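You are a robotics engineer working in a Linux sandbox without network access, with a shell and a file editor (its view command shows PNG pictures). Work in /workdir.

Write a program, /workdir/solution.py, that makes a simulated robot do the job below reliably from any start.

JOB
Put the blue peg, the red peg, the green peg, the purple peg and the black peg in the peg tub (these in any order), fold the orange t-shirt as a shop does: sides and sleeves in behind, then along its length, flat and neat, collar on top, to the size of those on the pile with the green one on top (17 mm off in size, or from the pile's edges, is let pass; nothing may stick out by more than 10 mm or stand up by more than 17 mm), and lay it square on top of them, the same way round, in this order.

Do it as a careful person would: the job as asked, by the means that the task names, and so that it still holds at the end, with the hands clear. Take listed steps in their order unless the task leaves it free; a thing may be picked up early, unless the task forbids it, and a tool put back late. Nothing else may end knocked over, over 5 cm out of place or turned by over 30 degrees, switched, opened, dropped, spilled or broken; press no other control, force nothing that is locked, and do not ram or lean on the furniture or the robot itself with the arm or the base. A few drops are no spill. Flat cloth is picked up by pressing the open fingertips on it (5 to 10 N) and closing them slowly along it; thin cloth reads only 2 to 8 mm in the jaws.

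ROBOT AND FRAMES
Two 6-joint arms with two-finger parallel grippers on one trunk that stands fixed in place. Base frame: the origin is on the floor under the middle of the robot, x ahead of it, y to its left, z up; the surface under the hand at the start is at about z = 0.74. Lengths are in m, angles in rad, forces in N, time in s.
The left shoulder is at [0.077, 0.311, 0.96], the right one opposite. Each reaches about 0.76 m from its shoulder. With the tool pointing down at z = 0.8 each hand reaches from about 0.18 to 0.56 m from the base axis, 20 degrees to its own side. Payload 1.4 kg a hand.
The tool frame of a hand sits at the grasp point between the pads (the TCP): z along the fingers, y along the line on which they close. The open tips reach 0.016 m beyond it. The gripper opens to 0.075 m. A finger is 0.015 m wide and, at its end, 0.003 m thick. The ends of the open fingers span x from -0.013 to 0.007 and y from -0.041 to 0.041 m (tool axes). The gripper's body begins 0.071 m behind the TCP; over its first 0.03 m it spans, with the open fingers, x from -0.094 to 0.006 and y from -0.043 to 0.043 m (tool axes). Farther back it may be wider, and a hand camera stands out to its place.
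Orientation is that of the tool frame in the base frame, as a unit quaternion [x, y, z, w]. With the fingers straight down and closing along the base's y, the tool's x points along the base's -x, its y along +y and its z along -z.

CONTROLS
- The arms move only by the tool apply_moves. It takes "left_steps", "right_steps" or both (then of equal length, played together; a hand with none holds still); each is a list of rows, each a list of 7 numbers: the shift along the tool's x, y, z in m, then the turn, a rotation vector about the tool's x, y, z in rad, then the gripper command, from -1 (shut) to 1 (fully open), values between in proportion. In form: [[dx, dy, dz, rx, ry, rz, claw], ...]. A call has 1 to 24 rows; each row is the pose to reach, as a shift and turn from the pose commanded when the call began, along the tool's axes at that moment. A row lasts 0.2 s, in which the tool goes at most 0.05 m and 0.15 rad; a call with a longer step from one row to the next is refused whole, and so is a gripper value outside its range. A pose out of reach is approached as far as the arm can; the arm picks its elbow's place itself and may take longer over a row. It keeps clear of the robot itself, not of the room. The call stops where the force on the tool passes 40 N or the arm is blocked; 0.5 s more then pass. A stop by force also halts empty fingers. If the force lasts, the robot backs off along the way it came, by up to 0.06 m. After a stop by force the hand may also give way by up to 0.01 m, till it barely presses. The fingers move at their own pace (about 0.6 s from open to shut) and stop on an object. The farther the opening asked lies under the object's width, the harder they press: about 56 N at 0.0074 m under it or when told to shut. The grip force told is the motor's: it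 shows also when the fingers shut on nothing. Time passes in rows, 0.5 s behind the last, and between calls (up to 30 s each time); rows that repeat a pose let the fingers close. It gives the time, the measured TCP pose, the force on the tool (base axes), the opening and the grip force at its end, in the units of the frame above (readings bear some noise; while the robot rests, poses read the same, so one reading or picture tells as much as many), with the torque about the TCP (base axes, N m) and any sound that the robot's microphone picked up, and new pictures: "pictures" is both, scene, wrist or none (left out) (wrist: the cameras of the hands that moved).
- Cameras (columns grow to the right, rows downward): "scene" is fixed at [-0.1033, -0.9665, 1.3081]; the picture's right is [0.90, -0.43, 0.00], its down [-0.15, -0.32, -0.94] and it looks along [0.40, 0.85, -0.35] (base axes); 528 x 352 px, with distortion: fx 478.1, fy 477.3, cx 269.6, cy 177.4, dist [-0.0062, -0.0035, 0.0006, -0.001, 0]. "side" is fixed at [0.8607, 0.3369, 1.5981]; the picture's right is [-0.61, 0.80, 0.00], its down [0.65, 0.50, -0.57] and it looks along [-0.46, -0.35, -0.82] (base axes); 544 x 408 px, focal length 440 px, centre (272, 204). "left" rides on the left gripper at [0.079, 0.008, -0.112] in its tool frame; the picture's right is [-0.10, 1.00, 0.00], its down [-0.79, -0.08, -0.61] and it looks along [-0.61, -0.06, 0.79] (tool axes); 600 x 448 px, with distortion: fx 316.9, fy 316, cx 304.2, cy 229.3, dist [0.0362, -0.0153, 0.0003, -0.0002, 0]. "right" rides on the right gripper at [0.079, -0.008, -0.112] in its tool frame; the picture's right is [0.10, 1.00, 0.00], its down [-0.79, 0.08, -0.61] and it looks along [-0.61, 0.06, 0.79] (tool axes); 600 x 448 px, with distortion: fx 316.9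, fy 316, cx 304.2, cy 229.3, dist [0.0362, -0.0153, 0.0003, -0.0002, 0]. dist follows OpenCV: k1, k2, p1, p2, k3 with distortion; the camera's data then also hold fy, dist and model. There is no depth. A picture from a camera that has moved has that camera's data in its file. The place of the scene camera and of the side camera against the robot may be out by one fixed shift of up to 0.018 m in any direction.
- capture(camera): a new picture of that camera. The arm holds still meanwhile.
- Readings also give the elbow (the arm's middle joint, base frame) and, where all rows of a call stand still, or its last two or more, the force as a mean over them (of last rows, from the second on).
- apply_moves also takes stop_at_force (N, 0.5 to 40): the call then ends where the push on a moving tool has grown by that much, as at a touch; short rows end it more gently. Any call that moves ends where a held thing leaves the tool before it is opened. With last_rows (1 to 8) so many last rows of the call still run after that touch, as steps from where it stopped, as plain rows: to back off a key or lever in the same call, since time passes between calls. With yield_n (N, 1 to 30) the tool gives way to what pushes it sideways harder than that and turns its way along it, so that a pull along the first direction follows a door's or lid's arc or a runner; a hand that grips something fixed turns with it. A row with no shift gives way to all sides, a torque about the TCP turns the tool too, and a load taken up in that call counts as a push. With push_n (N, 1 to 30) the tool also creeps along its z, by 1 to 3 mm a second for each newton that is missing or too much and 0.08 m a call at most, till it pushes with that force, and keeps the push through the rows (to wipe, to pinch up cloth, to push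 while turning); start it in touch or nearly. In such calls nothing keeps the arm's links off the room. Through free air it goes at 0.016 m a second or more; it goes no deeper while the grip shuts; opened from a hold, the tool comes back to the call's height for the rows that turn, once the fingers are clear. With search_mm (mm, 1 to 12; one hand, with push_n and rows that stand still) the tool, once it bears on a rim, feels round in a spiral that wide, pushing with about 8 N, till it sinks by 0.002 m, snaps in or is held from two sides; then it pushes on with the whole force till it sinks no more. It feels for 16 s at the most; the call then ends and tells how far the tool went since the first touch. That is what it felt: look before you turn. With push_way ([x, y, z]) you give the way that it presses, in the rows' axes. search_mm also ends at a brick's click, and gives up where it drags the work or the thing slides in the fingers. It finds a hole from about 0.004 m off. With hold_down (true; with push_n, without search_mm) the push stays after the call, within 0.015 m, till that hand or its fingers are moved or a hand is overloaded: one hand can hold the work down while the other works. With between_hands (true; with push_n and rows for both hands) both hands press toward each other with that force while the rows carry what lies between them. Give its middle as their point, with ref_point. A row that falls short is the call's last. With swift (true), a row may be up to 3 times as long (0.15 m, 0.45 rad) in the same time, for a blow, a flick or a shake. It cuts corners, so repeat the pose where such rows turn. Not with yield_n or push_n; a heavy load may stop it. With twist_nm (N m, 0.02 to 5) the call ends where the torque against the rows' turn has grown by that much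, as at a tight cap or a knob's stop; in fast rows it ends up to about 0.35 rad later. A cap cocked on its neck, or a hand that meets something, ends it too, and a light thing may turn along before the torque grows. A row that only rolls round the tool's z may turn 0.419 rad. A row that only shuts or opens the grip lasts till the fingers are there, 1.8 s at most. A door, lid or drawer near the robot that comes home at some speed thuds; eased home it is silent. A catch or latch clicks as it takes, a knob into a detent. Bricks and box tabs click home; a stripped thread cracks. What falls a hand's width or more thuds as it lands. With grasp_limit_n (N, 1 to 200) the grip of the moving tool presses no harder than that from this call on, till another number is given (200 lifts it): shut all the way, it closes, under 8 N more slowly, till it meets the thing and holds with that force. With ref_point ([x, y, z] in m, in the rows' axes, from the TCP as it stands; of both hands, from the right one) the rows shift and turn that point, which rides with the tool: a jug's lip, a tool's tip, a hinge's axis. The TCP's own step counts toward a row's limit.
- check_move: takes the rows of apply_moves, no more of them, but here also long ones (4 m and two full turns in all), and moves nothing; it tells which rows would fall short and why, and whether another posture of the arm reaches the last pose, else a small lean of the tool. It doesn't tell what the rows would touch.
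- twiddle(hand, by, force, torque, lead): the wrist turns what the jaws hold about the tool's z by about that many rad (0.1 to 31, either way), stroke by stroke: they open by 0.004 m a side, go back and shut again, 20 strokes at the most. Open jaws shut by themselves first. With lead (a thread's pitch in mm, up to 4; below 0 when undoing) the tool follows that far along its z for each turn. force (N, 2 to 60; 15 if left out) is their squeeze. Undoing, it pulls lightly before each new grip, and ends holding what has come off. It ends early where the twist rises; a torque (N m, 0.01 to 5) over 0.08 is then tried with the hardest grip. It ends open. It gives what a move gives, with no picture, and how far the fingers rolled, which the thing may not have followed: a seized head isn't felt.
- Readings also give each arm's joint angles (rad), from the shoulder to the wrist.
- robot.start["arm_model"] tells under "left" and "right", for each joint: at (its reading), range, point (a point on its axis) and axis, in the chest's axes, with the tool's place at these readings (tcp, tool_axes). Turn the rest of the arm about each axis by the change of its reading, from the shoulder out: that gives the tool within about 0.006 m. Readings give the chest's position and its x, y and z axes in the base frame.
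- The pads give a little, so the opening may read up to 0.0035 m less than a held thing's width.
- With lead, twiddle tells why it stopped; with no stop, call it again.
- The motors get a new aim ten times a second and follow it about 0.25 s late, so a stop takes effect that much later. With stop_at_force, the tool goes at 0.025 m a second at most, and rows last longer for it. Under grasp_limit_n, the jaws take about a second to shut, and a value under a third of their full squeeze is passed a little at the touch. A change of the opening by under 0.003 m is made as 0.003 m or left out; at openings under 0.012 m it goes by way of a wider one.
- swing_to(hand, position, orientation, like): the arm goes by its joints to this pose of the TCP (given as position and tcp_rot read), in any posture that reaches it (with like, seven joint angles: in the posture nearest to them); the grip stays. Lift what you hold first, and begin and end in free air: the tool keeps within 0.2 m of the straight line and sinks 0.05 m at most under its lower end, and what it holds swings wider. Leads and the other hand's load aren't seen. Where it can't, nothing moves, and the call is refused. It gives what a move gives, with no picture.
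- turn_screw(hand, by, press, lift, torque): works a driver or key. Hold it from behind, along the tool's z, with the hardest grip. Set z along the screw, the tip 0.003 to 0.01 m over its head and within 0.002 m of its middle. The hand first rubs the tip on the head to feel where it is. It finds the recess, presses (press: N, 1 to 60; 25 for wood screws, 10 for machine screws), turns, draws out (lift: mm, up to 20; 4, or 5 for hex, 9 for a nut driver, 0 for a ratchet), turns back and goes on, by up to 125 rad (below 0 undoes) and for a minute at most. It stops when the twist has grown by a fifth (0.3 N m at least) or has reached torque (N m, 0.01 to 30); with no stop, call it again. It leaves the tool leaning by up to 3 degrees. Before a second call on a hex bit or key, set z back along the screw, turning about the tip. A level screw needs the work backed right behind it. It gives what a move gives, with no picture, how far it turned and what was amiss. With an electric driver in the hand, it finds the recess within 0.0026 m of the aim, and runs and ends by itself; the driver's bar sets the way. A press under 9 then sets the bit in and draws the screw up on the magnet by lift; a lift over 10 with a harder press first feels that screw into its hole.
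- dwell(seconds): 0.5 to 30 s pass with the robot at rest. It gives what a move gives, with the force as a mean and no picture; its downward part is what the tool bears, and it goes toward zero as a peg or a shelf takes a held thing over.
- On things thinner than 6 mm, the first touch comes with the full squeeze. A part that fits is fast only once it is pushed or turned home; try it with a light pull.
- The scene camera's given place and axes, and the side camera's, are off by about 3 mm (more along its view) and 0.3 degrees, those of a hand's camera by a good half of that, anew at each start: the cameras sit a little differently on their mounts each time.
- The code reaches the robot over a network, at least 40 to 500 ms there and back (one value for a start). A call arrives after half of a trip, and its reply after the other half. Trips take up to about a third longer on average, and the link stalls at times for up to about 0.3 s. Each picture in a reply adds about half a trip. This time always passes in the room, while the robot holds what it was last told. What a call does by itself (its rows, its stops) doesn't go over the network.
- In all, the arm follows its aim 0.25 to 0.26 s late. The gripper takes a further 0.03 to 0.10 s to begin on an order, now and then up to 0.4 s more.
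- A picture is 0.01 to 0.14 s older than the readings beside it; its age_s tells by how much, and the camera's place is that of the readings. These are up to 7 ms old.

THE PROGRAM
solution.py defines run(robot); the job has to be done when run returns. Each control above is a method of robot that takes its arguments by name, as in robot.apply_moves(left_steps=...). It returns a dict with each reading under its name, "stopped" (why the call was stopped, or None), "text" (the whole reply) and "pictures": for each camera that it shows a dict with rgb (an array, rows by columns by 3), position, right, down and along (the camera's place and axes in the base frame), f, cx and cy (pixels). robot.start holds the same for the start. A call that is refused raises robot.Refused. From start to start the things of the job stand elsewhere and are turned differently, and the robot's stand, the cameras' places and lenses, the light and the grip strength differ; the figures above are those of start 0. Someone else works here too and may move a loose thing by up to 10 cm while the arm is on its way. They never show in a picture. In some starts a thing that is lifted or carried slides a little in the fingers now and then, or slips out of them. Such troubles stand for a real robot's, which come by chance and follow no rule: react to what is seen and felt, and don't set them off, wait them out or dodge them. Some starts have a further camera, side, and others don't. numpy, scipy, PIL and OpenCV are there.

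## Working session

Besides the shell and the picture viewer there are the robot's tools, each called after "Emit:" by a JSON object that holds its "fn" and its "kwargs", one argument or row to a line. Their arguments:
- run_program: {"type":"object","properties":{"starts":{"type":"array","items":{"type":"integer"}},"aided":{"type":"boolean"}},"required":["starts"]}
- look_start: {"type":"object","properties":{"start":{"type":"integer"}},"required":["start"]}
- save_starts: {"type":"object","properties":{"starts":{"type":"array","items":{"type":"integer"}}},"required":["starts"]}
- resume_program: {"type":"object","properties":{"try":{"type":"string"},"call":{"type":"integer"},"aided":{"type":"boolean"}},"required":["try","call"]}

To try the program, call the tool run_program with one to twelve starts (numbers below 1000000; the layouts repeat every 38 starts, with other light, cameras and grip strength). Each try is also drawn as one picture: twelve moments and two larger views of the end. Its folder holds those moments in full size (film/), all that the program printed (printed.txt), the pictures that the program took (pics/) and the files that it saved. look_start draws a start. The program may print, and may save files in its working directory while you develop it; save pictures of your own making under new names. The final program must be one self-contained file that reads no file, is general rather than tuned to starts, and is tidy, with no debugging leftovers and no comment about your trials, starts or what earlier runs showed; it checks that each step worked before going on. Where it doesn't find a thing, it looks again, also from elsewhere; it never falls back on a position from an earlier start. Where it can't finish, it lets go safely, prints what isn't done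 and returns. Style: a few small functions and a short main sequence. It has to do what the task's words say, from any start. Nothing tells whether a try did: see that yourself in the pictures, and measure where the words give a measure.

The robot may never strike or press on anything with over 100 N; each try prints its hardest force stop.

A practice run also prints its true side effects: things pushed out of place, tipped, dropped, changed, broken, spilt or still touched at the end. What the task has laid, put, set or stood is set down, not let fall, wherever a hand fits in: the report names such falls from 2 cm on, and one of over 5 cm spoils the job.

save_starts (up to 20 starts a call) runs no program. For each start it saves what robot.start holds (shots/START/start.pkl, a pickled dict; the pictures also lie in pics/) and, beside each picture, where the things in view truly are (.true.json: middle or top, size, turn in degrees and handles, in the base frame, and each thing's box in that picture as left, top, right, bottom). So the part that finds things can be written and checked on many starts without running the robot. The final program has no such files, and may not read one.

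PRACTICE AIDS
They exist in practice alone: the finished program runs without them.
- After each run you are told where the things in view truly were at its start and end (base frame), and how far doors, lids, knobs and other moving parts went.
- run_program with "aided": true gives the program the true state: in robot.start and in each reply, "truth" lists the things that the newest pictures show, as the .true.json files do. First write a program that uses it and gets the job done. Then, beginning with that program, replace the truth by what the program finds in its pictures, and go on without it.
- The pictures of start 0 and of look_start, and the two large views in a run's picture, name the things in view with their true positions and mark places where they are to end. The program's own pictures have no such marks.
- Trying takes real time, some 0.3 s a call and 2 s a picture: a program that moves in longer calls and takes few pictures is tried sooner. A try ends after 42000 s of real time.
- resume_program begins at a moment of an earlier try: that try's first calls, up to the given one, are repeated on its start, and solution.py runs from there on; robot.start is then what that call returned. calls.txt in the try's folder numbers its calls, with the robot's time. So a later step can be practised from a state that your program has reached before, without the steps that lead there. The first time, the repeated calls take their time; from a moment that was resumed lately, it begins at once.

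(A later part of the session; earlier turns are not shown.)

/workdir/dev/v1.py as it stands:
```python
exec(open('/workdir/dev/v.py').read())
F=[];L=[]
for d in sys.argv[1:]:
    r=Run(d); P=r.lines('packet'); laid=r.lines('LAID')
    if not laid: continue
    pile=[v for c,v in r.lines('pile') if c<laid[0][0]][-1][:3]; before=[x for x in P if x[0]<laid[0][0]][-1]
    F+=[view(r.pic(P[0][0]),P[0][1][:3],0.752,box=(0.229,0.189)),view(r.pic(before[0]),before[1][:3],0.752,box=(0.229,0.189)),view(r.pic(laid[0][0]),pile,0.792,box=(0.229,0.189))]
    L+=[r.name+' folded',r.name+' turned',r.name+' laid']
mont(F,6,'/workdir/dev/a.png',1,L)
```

```bash
cd /workdir; cat src/b_see.py; cat src/c_pegs.py
```

```text
# ---------------------------------------------------------------- seeing

def table_colour(rgb, known=None):
    """The colour of the bright plain surfaces in a picture, or the known one if it shows few of them."""
    pixels = rgb[::3, ::3].reshape(-1, 3).astype(np.float32) + 1
    plain = pixels[(pixels.min(1) > 0.66 * pixels.max(1)) & (pixels.mean(1) > (60 if known is None else 0.6 * known.mean()))]
    if known is not None and len(plain) < 0.1 * len(pixels):
        return known
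    return np.median(plain[plain.sum(1) > 0.85 * np.percentile(plain.sum(1), 90)], 0)


class Picture:
    """A picture of a hand camera. Its place follows the arm's calibration."""

    def __init__(self, data, arm):
        self.arm, self.q = arm, arm.q
        self.colour = cv2.GaussianBlur(data["rgb"].astype(np.float32), (0, 0), 0.8) / table_colour(data["rgb"], arm.white)
        self.K = np.array([[data["f"], 0, data["cx"]], [0, data.get("fy", data["f"]), data["cy"]], [0, 0, 1.0]])
        self.dist = np.array(data.get("dist", np.zeros(5)), float)
        tip, R = arm.chain(self.q)[:2]
        self.mount = R.T @ (data["position"] - tip), R.T @ np.array([data["right"], data["down"], data["along"]]).T

    def place(self):
        tip, R = self.arm.corrected(self.q)[:2]
        return tip + R @ (self.mount[0] + self.arm.errors[6:9]), R @ rot(self.arm.errors[9:12]) @ self.mount[1]

    def rays(self, pixels):
        if not len(pixels):
            return np.zeros((0, 3))
        flat = cv2.undistortPoints(np.asarray(pixels, float).reshape(-1, 1, 2), self.K, self.dist)[:, 0]
        rays = np.c_[flat, np.ones(len(flat))]
        return rays / np.linalg.norm(rays, axis=1, keepdims=True)

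    def ground(self, pixels, z):
        """Where the pixels' rays meet the height z."""
        c, R = self.place()
        d = self.rays(pixels) @ R.T
        return c + d * ((z - c[2]) / np.minimum(d[:, 2], -1e-3))[:, None]

    def sample(self, image, points):
        """An image's values at a grid of base points; NaN where these are not seen."""
        c, R = self.place()
        seen = (points - c) @ R
        flat = seen[..., :2] / np.maximum(seen[..., 2:], 1e-4)
        r2 = np.minimum((flat ** 2).sum(-1, keepdims=True), 3)
        xy = flat * (1 + self.dist[0] * r2 + self.dist[1] * r2 ** 2) * self.K.diagonal()[:2] + self.K[:2, 2]
        xy = np.clip(xy, -9, 2000).astype(np.float32)
        return cv2.remap(np.where(self.hidden, np.nan, image).astype(np.float32), xy[..., 0], xy[..., 1],
                         cv2.INTER_LINEAR, borderValue=np.nan)

    @cached_property
    def dark(self):
        _, saturation, value = self.hsv
        return (value < 0.2) | ((value < 0.38) & (saturation < 0.45))

    @cached_property
    def hidden(self):
        """The robot's own dark parts, with what they mirror between them, and the picture's border."""
        labels = cv2.connectedComponents(self.dark.astype(np.uint8))[1]
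        own = np.isin(labels, labels[-1][labels[-1] > 0]).astype(np.uint8)
        own = cv2.morphologyEx(own, cv2.MORPH_CLOSE, np.ones((1, 85)))
        own[[0, -1]] = own[:, [0, -1]] = 1
        return cv2.dilate(own, np.ones((7, 7))) > 0

    @cached_property
    def hsv(self):
        return np.moveaxis(cv2.cvtColor(self.colour, cv2.COLOR_RGB2HSV), -1, 0)

    def mask(self, name):
        hue, saturation, value = self.hsv
        if name == "black":
            found = self.dark & (saturation < 0.6) & ~self.hidden
        else:
            middle, reach, least = HUES[name]
            found = (np.abs(wrap(hue - middle, 360)) < reach) & (saturation > least) & (saturation * value > 0.09)
        return cv2.morphologyEx(found.astype(np.uint8), cv2.MORPH_OPEN, np.ones((3, 3)))

    def blobs(self, name, least=100):
        """For each patch of a colour, the pixels of its outline that are seen steeply and not hidden."""
        found, across = [], np.arange(-4, 5.01, 0.5)
        for c in cv2.findContours(self.mask(name), cv2.RETR_EXTERNAL, cv2.CHAIN_APPROX_NONE)[0]:
            if cv2.contourArea(c) < least:
                continue
            t = (np.roll(c, -3, 0) - np.roll(c, 3, 0))[:, 0]
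            keep = ~self.hidden[c[:, 0, 1], c[:, 0, 0]] & t.any(1)
            keep &= (self.rays(c[:, 0]) @ self.place()[1].T)[:, 2] < -0.4
            if keep.sum() < 12:
                continue
            c, n = c[keep, 0], (np.c_[-t[:, 1], t[:, 0]] / np.linalg.norm(t + 1e-6, axis=1, keepdims=True))[keep]
            xy = (c[:, None] + n[:, None] * across[:, None]).astype(np.float32)
            v = cv2.remap(self.colour, xy[..., 0], xy[..., 1], cv2.INTER_LINEAR, borderMode=cv2.BORDER_REPLICATE)
            if name != "black":
                v = v - v.mean(2, keepdims=True)
            step = v[:, :1] - v[:, -1:]
            share = np.clip(((v - v[:, -1:]) * step).sum(2) / ((step ** 2).sum(2) + 1e-6), 0, 1)
            found.append(c + n * (across[0] - 0.25 + 0.5 * share.sum(1, keepdims=True)))
        return found

    @cached_property
    def cloth(self):
        """The outline of the orange shirt, as pixels."""
        return np.vstack([np.zeros((0, 2))] + self.blobs("orange", 1500))


HUES = {"orange": (23, 11, 0.5), "yellow": (52, 14, 0.5), "green": (135, 45, 0.2),
        "red": (355, 14, 0.5), "blue": (215, 28, 0.4), "purple": (280, 32, 0.3)}


CORNERS = np.array([[0.5, 0.5], [0.5, -0.5], [-0.5, -0.5], [-0.5, 0.5]])
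PEG, TUB, RIM = np.array([0.076, 0.022]), np.array([0.123, 0.123]), TABLE + 0.06


def hull(pixels):
    """Those of an outline's pixels that lie on its convex hull."""
    return pixels[nearest_side(pixels, cv2.convexHull(pixels.astype(np.float32))[:, 0])[1] < 1.5]


def fit_box(pic, pixels, heights, size=None):
    """Pose (x, y, yaw along its length) and size of a box that fills an outline between some heights."""
    layers = np.array([pic.ground(pixels, z)[:, :2] for z in heights])
    (x, y), sides, turn = cv2.minAreaRect((layers.mean(0) * 1000).astype(np.float32))
    guess = np.array([x / 1000, y / 1000, rad(turn + 90 * (sides[0] < sides[1])), max(sides) / 1000, min(sides) / 1000])

    def misfit(v):
        return (np.abs(local(v, layers)) - (v[3:] if size is None else np.array(size)) / 2).max(2).min(0)

    best = guess
    for scale in (0.006, 0.0015):
        best = least_squares(lambda v: np.r_[misfit(v), (v - guess) * [0.05, 0.05, 0, 0.05, 0.05]], best, loss="cauchy", f_scale=scale,
                             x_scale=[1, 1, 10, 1, 1]).x
    return best[:3], best[3:], np.median(np.abs(misfit(best)))


# The shirt's outline as it lies open: distance from the hem, and from the middle line.
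HALF = np.array([[0.0, 0.166], [0.267, 0.166], [0.2505, 0.2045], [0.3444, 0.2615], [0.4028, 0.1653],
                 [0.4424, 0.0674], [0.4536, 0.0543], [0.4428, 0.0311], [0.439, 0.0]])
OUTLINE = np.vstack([HALF, HALF[-2::-1] * [1, -1]])
CLOTH = TABLE + 0.002


def match_shirt(pics):
    """The rough pose (middle of the hem, heading to the collar) of the open shirt, and how well it fits."""
    cell = 0.005
    grid = np.stack(np.meshgrid(np.arange(-0.1, 1.2, cell), np.arange(-1.0, 0.6, cell), [CLOTH], indexing="ij"), -1)[:, :, 0]
    seen = np.sign(np.nansum([p.sample(2.0 * p.mask("orange") - 1, grid) for p in pics], 0)).astype(np.float32)
    best = 0, None
    for yaw in rad(np.arange(-40, 41, 4)):
        inside = np.zeros((160, 160), np.uint8)
        cv2.fillPoly(inside, [np.int32(placed((0.2, 0.4, yaw), OUTLINE)[:, 1::-1] / cell)], 1)
        template = 2.0 * inside - cv2.dilate(inside, np.ones((17, 17)))
        _, score, _, (col, row) = cv2.minMaxLoc(cv2.matchTemplate(seen, template.astype(np.float32), cv2.TM_CCORR))
        if score / np.abs(template).sum() > best[0]:
            best = score / np.abs(template).sum(), np.r_[grid[row, col, :2] + [0.2, 0.4], yaw]
    return best[::-1]


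def nearest_side(points, polygon):
    """For each point, the index of the nearest side of a polygon and the distance to it."""
    d = np.roll(polygon, -1, 0) - polygon
    t = np.clip(((points[:, None] - polygon) * d).sum(2) / (d * d).sum(1), 0, 1)
    gap = np.linalg.norm(points[:, None] - polygon - t[..., None] * d, axis=2)
    return gap.argmin(1), gap.min(1)


def calibrate(arm, pics, shirt):
    """Fits an arm's errors and the open shirt's pose to the outlines in that arm's pictures."""
    spread = np.r_[rad([1.0, 0.8, 1.3, 2.5, 2.0, 2.5]), [0.002] * 3, rad([0.3] * 3), [0.003] * 3]

    def misfit(x, views):
        arm.correct(x[3:])
        corners, out = placed(x[:3], OUTLINE, CLOTH), []
        for pic, rays, sides in views:
            c, R = pic.place()
            n = np.cross(corners - c, np.roll(corners, -1, 0) - c)
            out.append(pic.K[0, 0] * ((n / np.linalg.norm(n, axis=1, keepdims=True))[sides] * (rays @ R.T)).sum(1))
        return np.concatenate(out)

    def cost(x, views, scale):
        e = misfit(x, views)
        return np.r_[0.3 * e / (1 + (e / scale) ** 2) ** 0.3, (x[:3] - shirt) / 0.1, x[3:] / spread]

    x = np.r_[shirt, arm.errors]
    for scale in (20, 8, 3, 1.5, 1.5):
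        views = []
        for pic in pics:
            points = local(x[:3], pic.ground(pic.cloth[::6], CLOTH))
            sides, gap = nearest_side(points, OUTLINE)
            views.append((pic, pic.rays(pic.cloth[::6][gap < 0.06]), sides[gap < 0.06]))
        if sum(len(v[1]) for v in views) < 30:
            raise Failed("too little of the shirt is seen")
        x = least_squares(cost, x, args=(views, scale), x_scale=0.01, max_nfev=6).x
    return x[:3], np.median(np.abs(misfit(x, views)))


def align(known, points, pose, step=0.04):
    """The pose near a guess at which a known part of the shirt's outline lies on the seen points."""
    if min(len(known), len(points)) < 30:
        raise Failed("too little of the shirt is seen")
    tree, middle = cKDTree(points[:, :2]), known.mean(0)
    known, best = known[::len(known) // 200 + 1] - middle, np.r_[placed(pose, middle)[:2], pose[2]]
    moves = np.array(list(product((0, -1, 1, -2, 2), repeat=3))) * [1, 1, 2.5]
    while step > 0.0005:
        best = min(best + step * moves, key=lambda x: np.minimum(tree.query(placed(x, known)[:, :2])[0], step + 0.006).mean())
        step /= 2
    return np.r_[placed(best, -middle)[:2], best[2]]


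def frame_round(points, yaw):
    """The pose of the box with a given heading that encloses an outline, and the box's size."""
    low, high = np.percentile(local((0, 0, yaw), points), [1, 99], axis=0)
    return np.r_[placed((0, 0, yaw), (low + high) / 2)[:2], yaw], high - low


def median(values):
    if len(values) < 3:
        raise Failed("an edge of the shirt is not where it should be")
    return np.median(values)


def edge_at(outline, u, side):
    """How far from the middle line an outline lies on one side, about u along it."""
    v = side * outline[np.abs(outline[:, 0] - u) < 0.025, 1]
    return median(v[v > 0.04])


def table_edge(pic, shirt):
    """The x up to which the table is seen to go on in front of the hem."""
    x = shirt[0] - np.arange(0.015, 0.2, 0.002)
    grid = np.stack(np.meshgrid(x, shirt[1] + np.arange(-0.08, 0.08, 0.005), [TABLE]), -1)[:, :, 0]
    light = np.nan_to_num(pic.sample(pic.colour.mean(2), grid))
    ends = np.abs(light[:, 4:] - light[:, :-4]) > 0.07 * light[:, :-4]
    ends[:, -1] = True
    return np.median(x[ends.argmax(1)[light[:, 0] > 0]]) if light[:, 0].any() else x[0]


def see_pile(pic):
    """Pose (middle, heading to the collar) of the green shirt, or None; its print lies away from the collar."""
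    for pixels in sorted(pic.blobs("green", 1500), key=len, reverse=True):
        pose, size, error = fit_box(pic, pixels, TABLE + np.array([0.028, 0.036]))
        spots = np.stack(np.meshgrid(np.linspace(-0.4, 0.4, 60) * size[0], np.linspace(-0.35, 0.35, 30) * size[1]), -1)
        printed = pic.sample(pic.colour[..., 0] > 0.6, placed(pose, spots, TABLE + 0.04)) > 0.5
        if np.abs(size - [0.207, 0.176]).max() < 0.022 and error < 0.004 and printed.any():
            return frame_round(pic.ground(pixels, TABLE + 0.032), wrap(pose[2] + np.pi * (spots[printed, 0].mean() > 0)))[0]
    return None


def see_peg(pic, colour):
    """Pose (middle, heading along it) of a peg that lies on the table, or None."""
    found = []
    for pixels in pic.blobs(colour, 120):
        if np.ptp(pic.ground(pixels, TABLE), axis=0).max() < 0.13:
            pose, size, error = fit_box(pic, hull(pixels), TABLE + np.array([0.002, 0.008, 0.015]))
            around = pic.sample(pic.hsv[2], placed(pose, CORNERS[None] * (PEG + 0.03)))
            if (np.abs(size - PEG) < [0.016, 0.011]).all() and pose[0] > 0.13 and (around > 0.4).sum() > 1 + (colour == "black"):
                found.append((np.abs(size - PEG).sum() + error, pose))
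    return min(found, key=lambda f: f[0])[1] if found else None


def see_tub(pic):
    """Pose of the yellow tub, or None."""
    patches = [b for b in pic.blobs("yellow", 300) if np.ptp(pic.ground(b, RIM), axis=0).max() > 0.04]
    if patches:
        pixels = np.vstack(patches)[::2]
        pose, _, error = fit_box(pic, pixels, np.linspace(TABLE + 0.004, RIM, 7), TUB)
        if error < 0.003 and np.ptp(local(pose, pic.ground(pixels, RIM)), axis=0).min() > 0.09:
            return pose
    return None


# ---------------------------------------------------------------- finding the things

def find_shirt(rig):
    """The pose of the open shirt; its outline also serves to calibrate both arms."""
    pics = []
    for place, yaw in (((0.42, -0.25), 90), ((0.45, -0.25), -70), ((0.45, 0.0), 70), ((0.55, -0.5), -90)):
        pics.append(rig.overlook(rig.right, place, 0.4, rad(yaw)))
        shirt, score = match_shirt(pics)
        if score > 0.55 and len(pics) > 1:
            break
    if score < 0.45:
        raise Failed("the orange t-shirt was not found")
    rig.obstacles["beyond the table"] = (0.5, shirt[1] + 1.22, 0), (2.0, 1.0), 2.0
    views = {rig.right: ((0.0, -0.12, 0.3, -80), (0.32, -0.22, 0.23, -10), (0.36, 0.15, 0.28, 30), (0.03, 0.12, 0.24, 50)),
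             rig.left: ((0.22, 0.05, 0.4, -90), (0.03, 0.14, 0.23, -60), (0.32, 0.2, 0.24, -40), (0.25, 0.15, 0.35, 20),
                        (0.03, 0.1, 0.3, -130))}
    for arm in (rig.right, rig.left):
        pics = [pic for pic in pics if pic.arm is arm]
        pics += [rig.overlook(arm, placed(shirt, (u, v)), height, rad(yaw)) for u, v, height, yaw in views[arm]]
        fitted, error = calibrate(arm, pics, shirt)
        note(rig, "found", arm.name, fitted, "err", error, "offs", np.degrees(arm.errors[:6]), arm.errors[6:9], arm.errors[12:])
        shirt = fitted if arm is rig.right else shirt
        rig.park(arm)
    return shirt


def search(rig, arm, name, see, places):
    """Looks over one place after another, and then again from another side, till a thing is seen."""
    for yaw, place in product((90, -30), places):
        found = see(rig.overlook(arm, place, 0.4, rad(yaw) * np.sign(arm.bearing(place) + 0.3)))
        if found is not None:
            return found
    raise Failed(f"the {name} was not found")


# ---------------------------------------------------------------- the pegs

COLOURS = ["blue", "red", "green", "purple", "black"]
SLOTS = [(-0.02, 0), (0.02, 0), (-0.015, 1), (0.015, 1), (0.0, 2)]      # off the tub's middle, and the layer
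LEFT = [(0.08, 0.35), (0.3, 0.36), (0.08, 0.5), (0.08, 0.15), (0.33, 0.52), (0.33, 0.15)]     # places to search, from the hem


def cheapest(options, fits, what):
    """The cheapest of some (cost, position, orientation) that fits."""
    for _, p, R in sorted(options, key=lambda o: o[0]):
        if fits(p, R):
            return p, R
    raise Failed(f"{what} is out of reach")


def mouth(p, R):
    """The place over the tub's rim from which the hand goes down to p."""
    return at(p, RIM + 0.02) - 0.008 * at(R[:, 2], 0)


def tub_pose(arm, tub, slot, axis=None):
    """The hand's pose for setting a peg, whose axis in the hand is given, down in a slot of the tub."""
    fingers = np.array([[x, y * (0.016 + 0.28 * s), -s] for s in np.arange(0, 0.09, 0.01) for x in (0.009, -0.01 - 0.9 * s) for y in (-1, 1)])
    options, out = [], arm.bearing(tub)
    for turn, tilt in product(rad(np.arange(-40, 41, 10)), rad(np.arange(0, 56, 5))):
        R = pointing(out + turn, tilt)
        slant = 0.0 if axis is None else abs(R[2] @ axis)
        ends = np.outer([-1, 1], R[:, 0] * PEG[0] / 2 / np.linalg.norm(R[:2, 0]))
        for along, share, lift in product((0, 0.007, 0.014), (1, 0.7), (0, 0.008, 0.016, 0.03)):
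            p = placed((*tub[:2], out + turn), (along, share * slot[0]), TABLE + 0.009 + 0.015 * slot[1] + slant * PEG[0] / 2 + lift)
            low = p + fingers @ R.T
            room = 0.058 - np.abs(local(tub, np.vstack([low[low[:, 2] < RIM], p + ends, mouth(p, R) + ends]))).max()
            if room > 0.003:
                options.append((lift + 0.03 * slant + 0.01 * abs(tilt - 0.3) + 0.005 * abs(turn) + 0.02 * (1 - share)
                                + 3 * max(0.013 - room, 0), p, R))
    return cheapest(options, lambda p, R: arm.reaches(p, R) and arm.reaches(mouth(p, R), R), "the tub")


def peg_pose(arm, peg, tilt):
    """The hand's pose for taking a peg across its width, with about the given tilt."""
    options = [(abs(t - tilt) + 2 * abs(side) + 0.1 * abs(wrap(yaw - arm.bearing(peg))), at(peg, TABLE + 0.006 + 0.005 * abs(t)), pointing(yaw, t, side))
               for yaw, t, side in product((peg[2], peg[2] + np.pi), rad(np.arange(-35, 41, 5)), rad(np.arange(-30, 31, 10)))]
    return cheapest(options, lambda p, R: arm.reaches(p, R) and arm.reaches(p + 0.024 * UP, R), "a peg")


def take_peg(rig, arm, colour, peg, tilt):
    """Takes a peg after a close look; gives its axis in the hand, or None if it is not held."""
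    for _ in range(3):
        R = peg_pose(arm, peg, tilt)[1]
        before, peg = peg, see_peg(rig.overlook(arm, peg, 0.235, angle(-R[:, 0])), colour)
        note(rig, colour, before, peg)
        if peg is None:
            return None
        if np.linalg.norm(peg[:2] - before[:2]) < 0.02:
            break
    p, R = peg_pose(arm, peg, tilt)
    rig.go(arm, p + 0.024 * UP, R, 0.046)
    rig.settle(arm, within=0.003)
    arm.line(p, pace=0.008).stay().stay(4, gap=0.0)
    rig.play()
    note(rig, "grip", arm=arm)
    arm.line(arm.goal()[0] + 0.025 * UP).line(arm.above(*arm.goal()))
    rig.play()
    return R.T @ heading(peg[2]) if 0.01 < arm.opening < 0.03 else None


def see_tub_again(rig, arm, tub, places):
    """The tub's pose from close by."""
    for _ in range(3):
        before, tub = tub, see_tub(rig.overlook(arm, tub, 0.27, arm.bearing(tub)))
        note(rig, "tub", before, tub, arm=arm)
        if tub is None:
            tub = search(rig, arm, "peg tub", see_tub, [before, *places])
        rig.obstacles["tub"] = tub, TUB, RIM
        if np.linalg.norm(tub[:2] - before[:2]) < 0.025:
            break
    return tub


def put_peg(rig, arm, slot, axis, places):
    """Sets the held peg down in the tub; tells whether it stayed in the hand till then."""
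    for attempt in range(3):
        tub = see_tub_again(rig, arm, rig.obstacles["tub"][0], places)
        p, R = tub_pose(arm, tub, (slot[0] / (1 + attempt), slot[1]), axis)
        if arm.opening < 0.01:
            return False
        arm.swing(arm.above(p, R), R).line(mouth(p, R))
        if rig.settle(arm, within=0.003):
            arm.line(p, pace=0.012).stay()
            rig.play()
        note(rig, "down", p, arm=arm)
        held, inside = arm.opening > 0.01, np.linalg.norm(arm.pose()[0] - p) < 0.022 + 0.008 * attempt
        if inside:
            arm.stay(3, gap=max(arm.opening, 0.015) + 0.009)
        arm.line(mouth(p, R), R, pace=0.02).line(arm.above(p, R))
        rig.play()
        if inside:
            return held
    raise Failed("a peg could not be lowered into the tub")


def clear_pegs(rig, shirt):
    """Puts every peg that lies on the table in the tub."""
    arm, places = rig.left, placed(shirt, LEFT)
    rig.obstacles["tub"] = search(rig, arm, "peg tub", see_tub, places[1:]), TUB, RIM
    left, known, tries = set(COLOURS), {}, dict.fromkeys(COLOURS, 0)

    def see_pegs(pic):
        eye = pic.place()[0]
        for colour, peg in ((colour, see_peg(pic, colour)) for colour in COLOURS):
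            if peg is not None:
                sight = at(peg, TABLE) + np.outer([0, 0.02, 0.04], eye - at(peg, TABLE)) / (eye[2] - TABLE)
                if box_distance(sight, *rig.obstacles["tub"]).min() > 0.003:
                    known[colour] = peg
        return known or None

    while left:
        if not known:
            search(rig, arm, " and the ".join(f"{colour} peg" for colour in left), see_pegs, places)
        left |= set(known)
        tub, slot = rig.obstacles["tub"][0], SLOTS[-len(left)]
        colour = min(known, key=lambda c: (tries[c], np.linalg.norm(known[c][:2] - tub[:2])))
        tries[colour] += 1
        if tries[colour] > 5:
            raise Failed(f"not in the tub: {', '.join(left)}")
        axis = take_peg(rig, arm, colour, known.pop(colour), np.arccos(-tub_pose(arm, tub, slot)[1][2, 2]) / tries[colour])
        if axis is not None and put_peg(rig, arm, slot, axis, places):
            left.remove(colour)
        arm.gap = OPEN
        if not left:
            see_pegs(rig.overlook(arm, tub, 0.4, -np.pi / 2))
            left = set(known)
    rig.park(arm)
```

```bash
cd /workdir; ls runs/019_start123; python3 dev/v1.py 019_start{123,126,130,142,127,136}; python3 dev/h7.py '019*'
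```

```text
calls.txt
dev.txt
film
film.png
laid.pkl
log.pkl
near.pkl
packet.pkl
pics
printed.txt
s01_shirt.jpg
s02_shirt.jpg
s03_shirt.jpg
s04_shirt.jpg
s05_shirt.jpg
s06_shirt.jpg
s07_shirt.jpg
s08_shirt.jpg
s09_shirt.jpg
s10_shirt.jpg
s11_touch.jpg
s12_touch.jpg
s13_shut.jpg
s14_shut.jpg
s15_carried.jpg
s16_carried.jpg
s17_carried.jpg
s18_carried.jpg
s19_carried.jpg
s20_carried.jpg
s21_base.jpg
s22_carried.jpg
s23_carried.jpg
s24_packet.jpg
s25_packet.jpg
s26_packet.jpg
s27_touch.jpg
s28_touch.jpg
s29_shut.jpg
s30_shut.jpg
s31_carried.jpg
s32_carried.jpg
s33_carried.jpg
s34_carried.jpg
s35_carried.jpg
s36_carried.jpg
s37_carried.jpg
s38_carried.jpg
s39_packet.jpg
s40_pushed.jpg
s41_packet.jpg
s42_pushed.jpg
s43_packet.jpg
s44_pushed.jpg
s45_packet.jpg
s46_pushed.jpg
s47_packet.jpg
solution.py
strip.pkl
116  [-0.2 -3.1  0.8 -0.6  0.4  0.7 -1.7 -0.6 -0.5 -0.7  6.9  7.1  2.5  1.5] over [-5.  4. 13.  2.] w [176. 175.  nan 194.] 0.813
117  [ 0.5  5.1  2.4 -1.2  1.4  0.4 -2.2 -0.5 -1.1 -1.1  6.6  6.4  2.9  0.8] over [ 25.  -5. -18.  28.] w [182. 189.  nan 151.] 0.809
118  [ 2.   0.8  1.9  0.3 -0.2  1.2 -1.5  1.9  3.4 -0.7  6.3  7.3  1.  -3.5] over [-9.  8.  6. -2.] w [186. 183.  nan 190.] 0.813
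123  [-2.5  0.5  0.8 -1.1  1.9 -2.6 -5.2 -1.  -1.3  0.8  6.3  7.   8.   1.9] over [ 4. 11. -4. 11.] w [176. 179.  nan 201.] 0.816
126  [ 0.6  1.   0.9 -1.6  1.9  0.9 -4.7 -0.3 -1.8 -0.8  6.4  6.7  2.5  1.3] over [ 7. -9.  0. 12.] w [176. 175. 192. 191.] 0.813
127  [-1.3 -0.   1.1 -1.5  2.  -2.2 -5.  -3.4 -6.1  0.7  6.1  4.1 -5.6  1.7] over [-10.   3.   5.   9.] w [173. 177.  nan 194.] 0.817
130  [-2.2 -4.4  2.1 -1.   0.6  2.6 -1.1 -2.  -2.6 -1.3  6.1  6.1  2.9 -2.5] over [ 8. -3. -1. -2.] w [168. 168.  nan 176.] 0.819
136  [-4.2 -8.5  3.  -0.8  4.1  0.8  1.2 -0.1 -1.7 -1.7  4.6  4.   3.7  0. ] over [ 8.  9.  6. -4.] w [175. 179.  nan 188.] 0.823
137  [-1.7 -0.2  1.5  0.3 -0.3  4.3 -0.5 -0.3 -0.7  0.2  4.6  7.   5.9 -2.1] over [ 10.  -6. -12.   2.] w [175. 175.  nan 165.] 0.818
142  [-7.  -0.6  2.6 -0.5  0.8  2.   0.8 -2.1 -1.8 -0.4  6.8  6.5  8.6 -0.5] over [ 6. 15. -7. -1.] w [175. 177.  nan 183.] 0.814
laid side, laid fold | before side, fold | grip, hover, probe, touch, shut, down | openR openL | pile packet   over: near right far left
[-1.6 -0.9  1.7 -0.8  1.3  0.8 -2.  -0.8 -1.4 -0.5  6.1  6.2  3.2 -0.1]
[2.5 3.5 0.8 0.6 1.2 1.9 2.2 1.3 2.2 0.8 0.8 1.1 3.8 1.8]
[[ 1.    0.46 -0.44 -0.02 -0.3  -0.1  -0.48  0.51  0.38 -0.03  0.19  0.34 -0.51 -0.07]
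 [ 0.46  1.   -0.31 -0.09 -0.4  -0.18 -0.51  0.07  0.13  0.41  0.48  0.48 -0.04  0.14]]
```

View /workdir/dev/a.png

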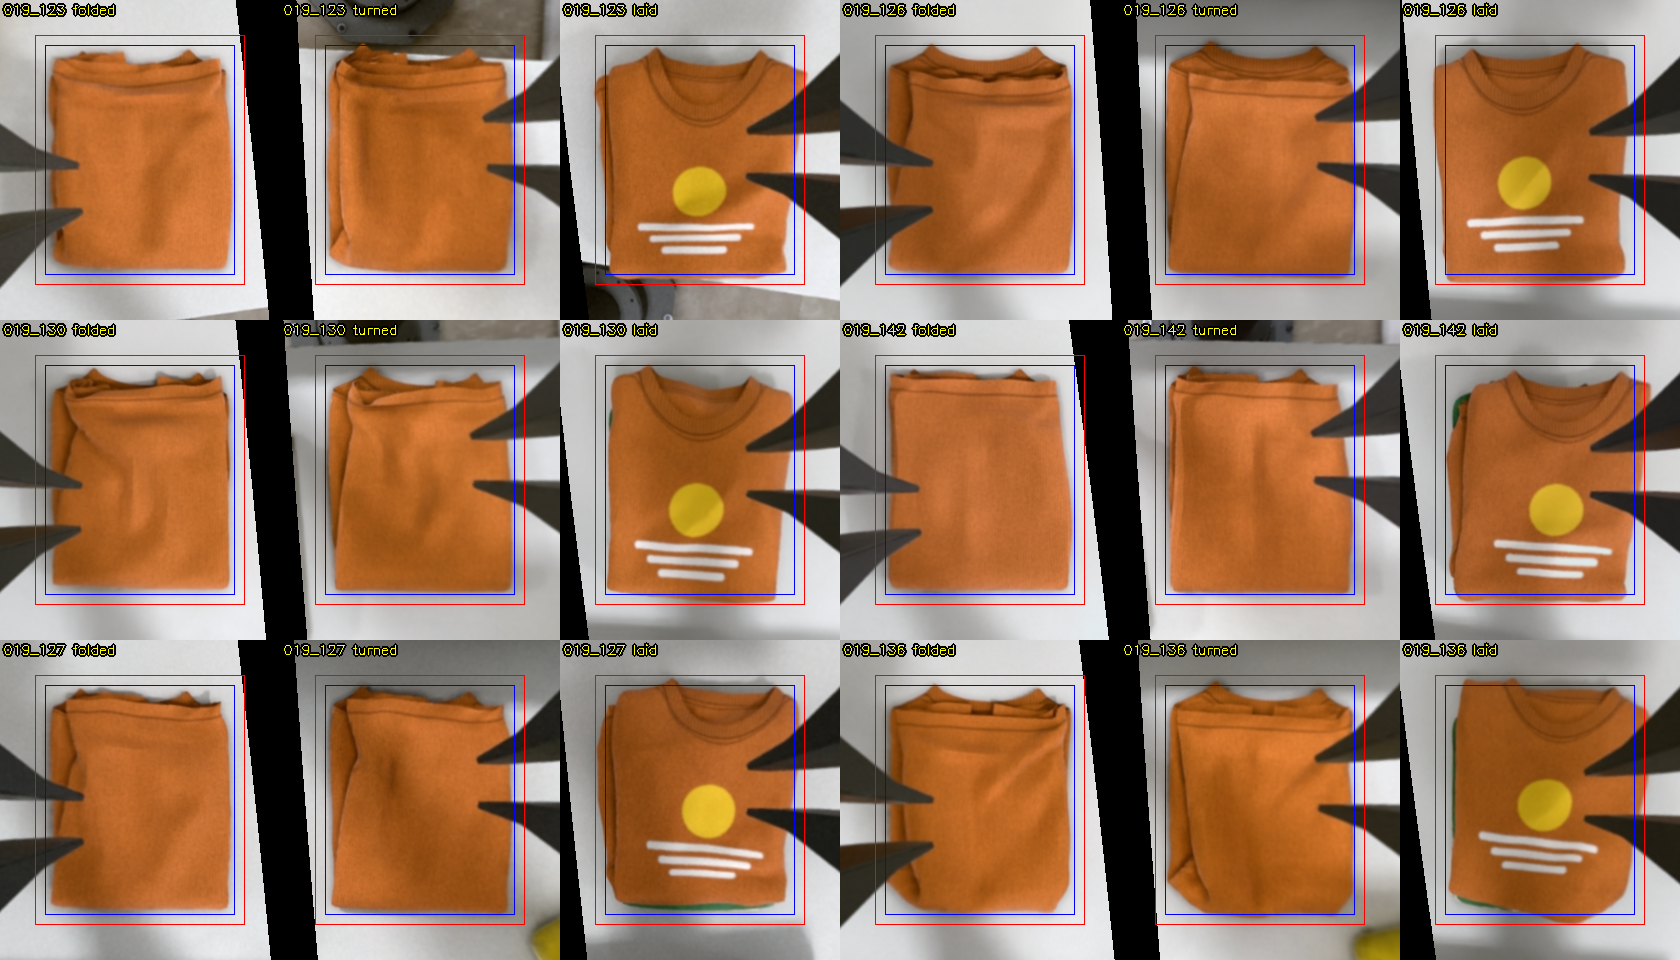

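```bash
cd /workdir; grep -H -E "STOPPED|SHORT|RETRY|NOT DONE" runs/019_*/dev.txt | sed 's/runs.019_start//; s/.dev.txt//' | cut -c1-220; echo; for s in 137 130; do echo == $s; sed -n '/LAID/,$p' runs/019_start$s/dev.txt | cut -c1-230; done
```

```text
117:[376.2|4527] STOPPED 202 stopped in row 2 (right hand): the force on the tool passed its limit at 50 N (the reading
117:[380.8|4638] #207 RETRY the shirt could not be pinched
117:[404.5|4696] SHORT 216  row 17 (row 17: the arm would meet the robot's body; short by 0.005 m and 0.0 rad)
117:[409.5|4772] STOPPED 221 stopped in row 5 (right hand): the force on the tool passed its limit at 43 N (the reading
117:[627.9|7976] #348 NOT DONE ['lay it square on the pile'] the shirt measures [0.227 0.212] m and lies up to 0.028 m off the pile's edges
118:[116.6| 646] STOPPED 63 stopped in row 4 (left hand): the force on the tool passed its limit at 46 N (the readings
119:[222.8|1268] SHORT 121  row 3 (row 3: the arm would meet the robot's body; short by 0.005 m and 0.0 rad)
119:[266.0|2340] SHORT 142  row 3 (row 3: the arm would meet the robot's body; short by 0.007 m and 0.017 rad)
119:[328.6|4103] #176 RETRY the shirt has moved
119:[351.5|4189] #186 RETRY the shirt has moved
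119:[374.4|4263] #196 NOT DONE ['fold the t-shirt', 'lay it square on the pile'] the shirt has moved
123:[601.6|7605] #341 NOT DONE ['lay it square on the pile'] the shirt measures [0.229 0.21 ] m and lies up to 0.010 m off the pile's edges
126:[519.7|5993] STOPPED 258 stopped in row 5 (right hand): the force on the tool passed its limit at 40 N (the reading
127:[124.4| 658] STOPPED 72 stopped in row 17 (left hand): the arm was blocked (arm near the robot's body); the comman
127:[131.0| 688] SHORT 78  row 8 (row 8: the arm would meet the robot's body; short by 0.023 m and 0.017 rad)
127:[134.8| 706] SHORT 81  row 10 (row 10: the arm would meet the robot's body; short by 0.02 m and 0.0 rad)
127:[136.6| 715] SHORT 83  row 2 (row 2: the arm would meet the robot's body; short by 0.004 m and 0.0 rad)
127:[274.5|1531] STOPPED 162 stopped in row 3 (right hand): the force on the tool passed its limit at 40 N (the reading
136:[ 76.4| 418] STOPPED 44 stopped in row 17 (left hand): the arm was blocked (arm near the robot's body); the comman
136:[ 81.8| 444] SHORT 48  row 14 (row 14: the arm would meet the robot's body; short by 0.024 m and 0.0 rad)
136:[ 83.5| 451] SHORT 50  row 1 (row 1: the arm would meet the robot's body; short by 0.006 m and 0.0 rad)
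137:[293.6|3029] #168 RETRY the shirt could not be pinched
142:[144.1| 836] SHORT 76  row 23 (row 23: the arm would meet the robot's body; short by 0.012 m and 0.0 rad)
142:[194.0|1128] SHORT 103  row 11 (row 11: the arm would meet the robot's body; short by 0.014 m and 0.0 rad)
142:[197.2|1145] SHORT 107  row 1 (row 1: the arm would meet the robot's body; short by 0.007 m and 0.0 rad)
144:[431.0|5233] #230 NOT DONE ['fold the t-shirt', 'lay it square on the pile'] the folded shirt measures [0.277 0.232] m

== 137
[518.0|6833] #298 LAID [-0.0122  0.0045] -1.4736 [0.2261 0.1803]
[518.0|6833] saved laid call 298
[518.0|6833] #298 home [ 0.0237 -0.5119] 27.7224
[518.0|6833] #298 push -1.5708 [-0.0195  0.0945] [ 0.4055 -0.2368  0.1029] to [ 0.4243 -0.343   0.2649] of 10 10
[531.3|6937] #303 pushed err [-9.6 -3.2 -6.7] tilt 30 Fz -1.9 open 0.0748 grip 0.2
[540.2|6967] #308 packet [ 0.4171 -0.3483  0.2418] [0.2234 0.1826] fit [0.21   0.1742] 0.0009 TRUE [0.415, -0.352]  top 0.818
[540.2|6967] #308 home [-0.0319 -0.3992] 35.6825
[540.2|6967] #308 push -1.5708 [0.     0.0945] [ 0.4171 -0.3483  0.2418] to [ 0.4573 -0.5114  0.2418] of 15 15
[553.9|7150] #313 pushed err [-1.  -2.1  2.8] tilt 31 Fz 2.4 open 0.0745 grip 0.1
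[563.4|7188] #318 packet [ 0.4607 -0.5112  0.2057] [0.2219 0.1833] fit [0.2071 0.1767] 0.0023 TRUE [0.46, -0.512]  top 0.818
[563.4|7188] #318 home [-0.0269 -0.2318] 33.61
[563.4|7188] #318 push -1.5708 [0.0195 0.0945] [ 0.4607 -0.5112  0.2057] to [ 0.4732 -0.714  -0.1003] of 18 18
[578.4|7485] #323 pushed err [7.5 0.1 7.8] tilt 31 Fz 3.3 open 0.0751 grip 0.1
[588.9|7517] #328 packet [ 0.4829 -0.7182 -0.0497] [0.2284 0.1663] fit [0.2    0.1023] 0.0226 TRUE [0.483, -0.72]  top 0.818
[588.9|7517] #328 home [ 0.0001 -0.0254] 18.9776
[588.9|7517] #328 push -1.5708 [0.039  0.0945] [ 0.4829 -0.7182 -0.0497] to [ 0.4813 -0.7422 -0.1217] of 3 3
[604.0|7621] #335 pushed err [ 8.4 -8.9  7.5] tilt 32 Fz 3.6 open 0.0748 grip 0.1
[614.8|7678] #340 packet [ 0.4837 -0.7586 -0.0175] [0.2329 0.16  ] fit [0.2003 0.1458] 0.0032 TRUE [0.482, -0.762]  top 0.819
[614.8|7678] #340 home [-0.0022  0.015 ] 20.8231
[618.9|7688] FINISHED
== 130
[498.8|6734] #299 LAID [-0.0053  0.0055] -4.3749 [0.2268 0.1802]
[498.8|6734] saved laid call 299
[498.8|6734] #299 home [-0.0172 -0.4448] -27.7567
[498.8|6734] #299 push -1.5708 [0.0292 0.0945] [ 0.3876 -0.2327  0.0512] to [ 0.3737 -0.3754 -0.2728] of 13 13
[513.7|6858] #305 pushed err [7.7 3.3 5.7] tilt 29 Fz 2.1 open 0.0751 grip 0.0
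[522.6|6883] #310 packet [ 0.3591 -0.3716 -0.4041] [0.2323 0.1754] fit [0.2151 0.1693] 0.0016 TRUE [0.349, -0.37]  top 0.819
[522.6|6883] #310 home [ 0.1518 -0.2681] -53.8438
[522.6|6883] #310 push -1.5708 [-0.039   0.0945] [ 0.3591 -0.3716 -0.4041] to [ 0.3322 -0.5474  0.1359] of 18 16
[537.2|7018] #316 pushed err [ 0.2 -4.2  6.6] tilt 32 Fz 2.7 open 0.0747 grip 0.0
[546.5|7047] #321 packet [ 0.3343 -0.5605  0.0867] [0.2322 0.174 ] fit [0.212  0.1676] 0.0013 TRUE [0.328, -0.559]  top 0.819
[546.5|7047] #321 home [ 0.0485 -0.122 ] -25.7219
[546.5|7047] #321 push -1.5708 [-0.039   0.0945] [ 0.3343 -0.5605  0.0867] to [ 0.3637 -0.6762  0.4467] of 11 11
[554.9|7150] #325 pushed err [-0.7  1.3 -1.3] tilt 46 Fz 6.3 open 0.0747 grip 0.1
[559.8|7170] #329 packet [ 0.3653 -0.6877  0.3229] [0.2281 0.1767] fit [0.2102 0.1671] 0.0014 TRUE [0.362, -0.687]  top 0.819
[559.8|7170] #329 home [0.0296 0.0006] -12.1894
[559.8|7171] #329 push 0.0 [-0.1145 -0.039 ] [ 0.3653 -0.6877  0.3229] to [ 0.3879 -0.6797  0.3949] of 3 3
[570.4|7264] #335 pushed err [ 2.  -2.1  7.2] tilt 15 Fz 0.6 open 0.0751 grip 0.2
[577.0|7300] #339 packet [ 0.4073 -0.6825  0.4541] [0.2276 0.1778] fit [0.2103 0.1686] 0.0032 TRUE [0.401, -0.68]  top 0.819
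[577.0|7300] #339 home [-0.0105  0.0104] -4.6746
[580.1|7309] FINISHED
```

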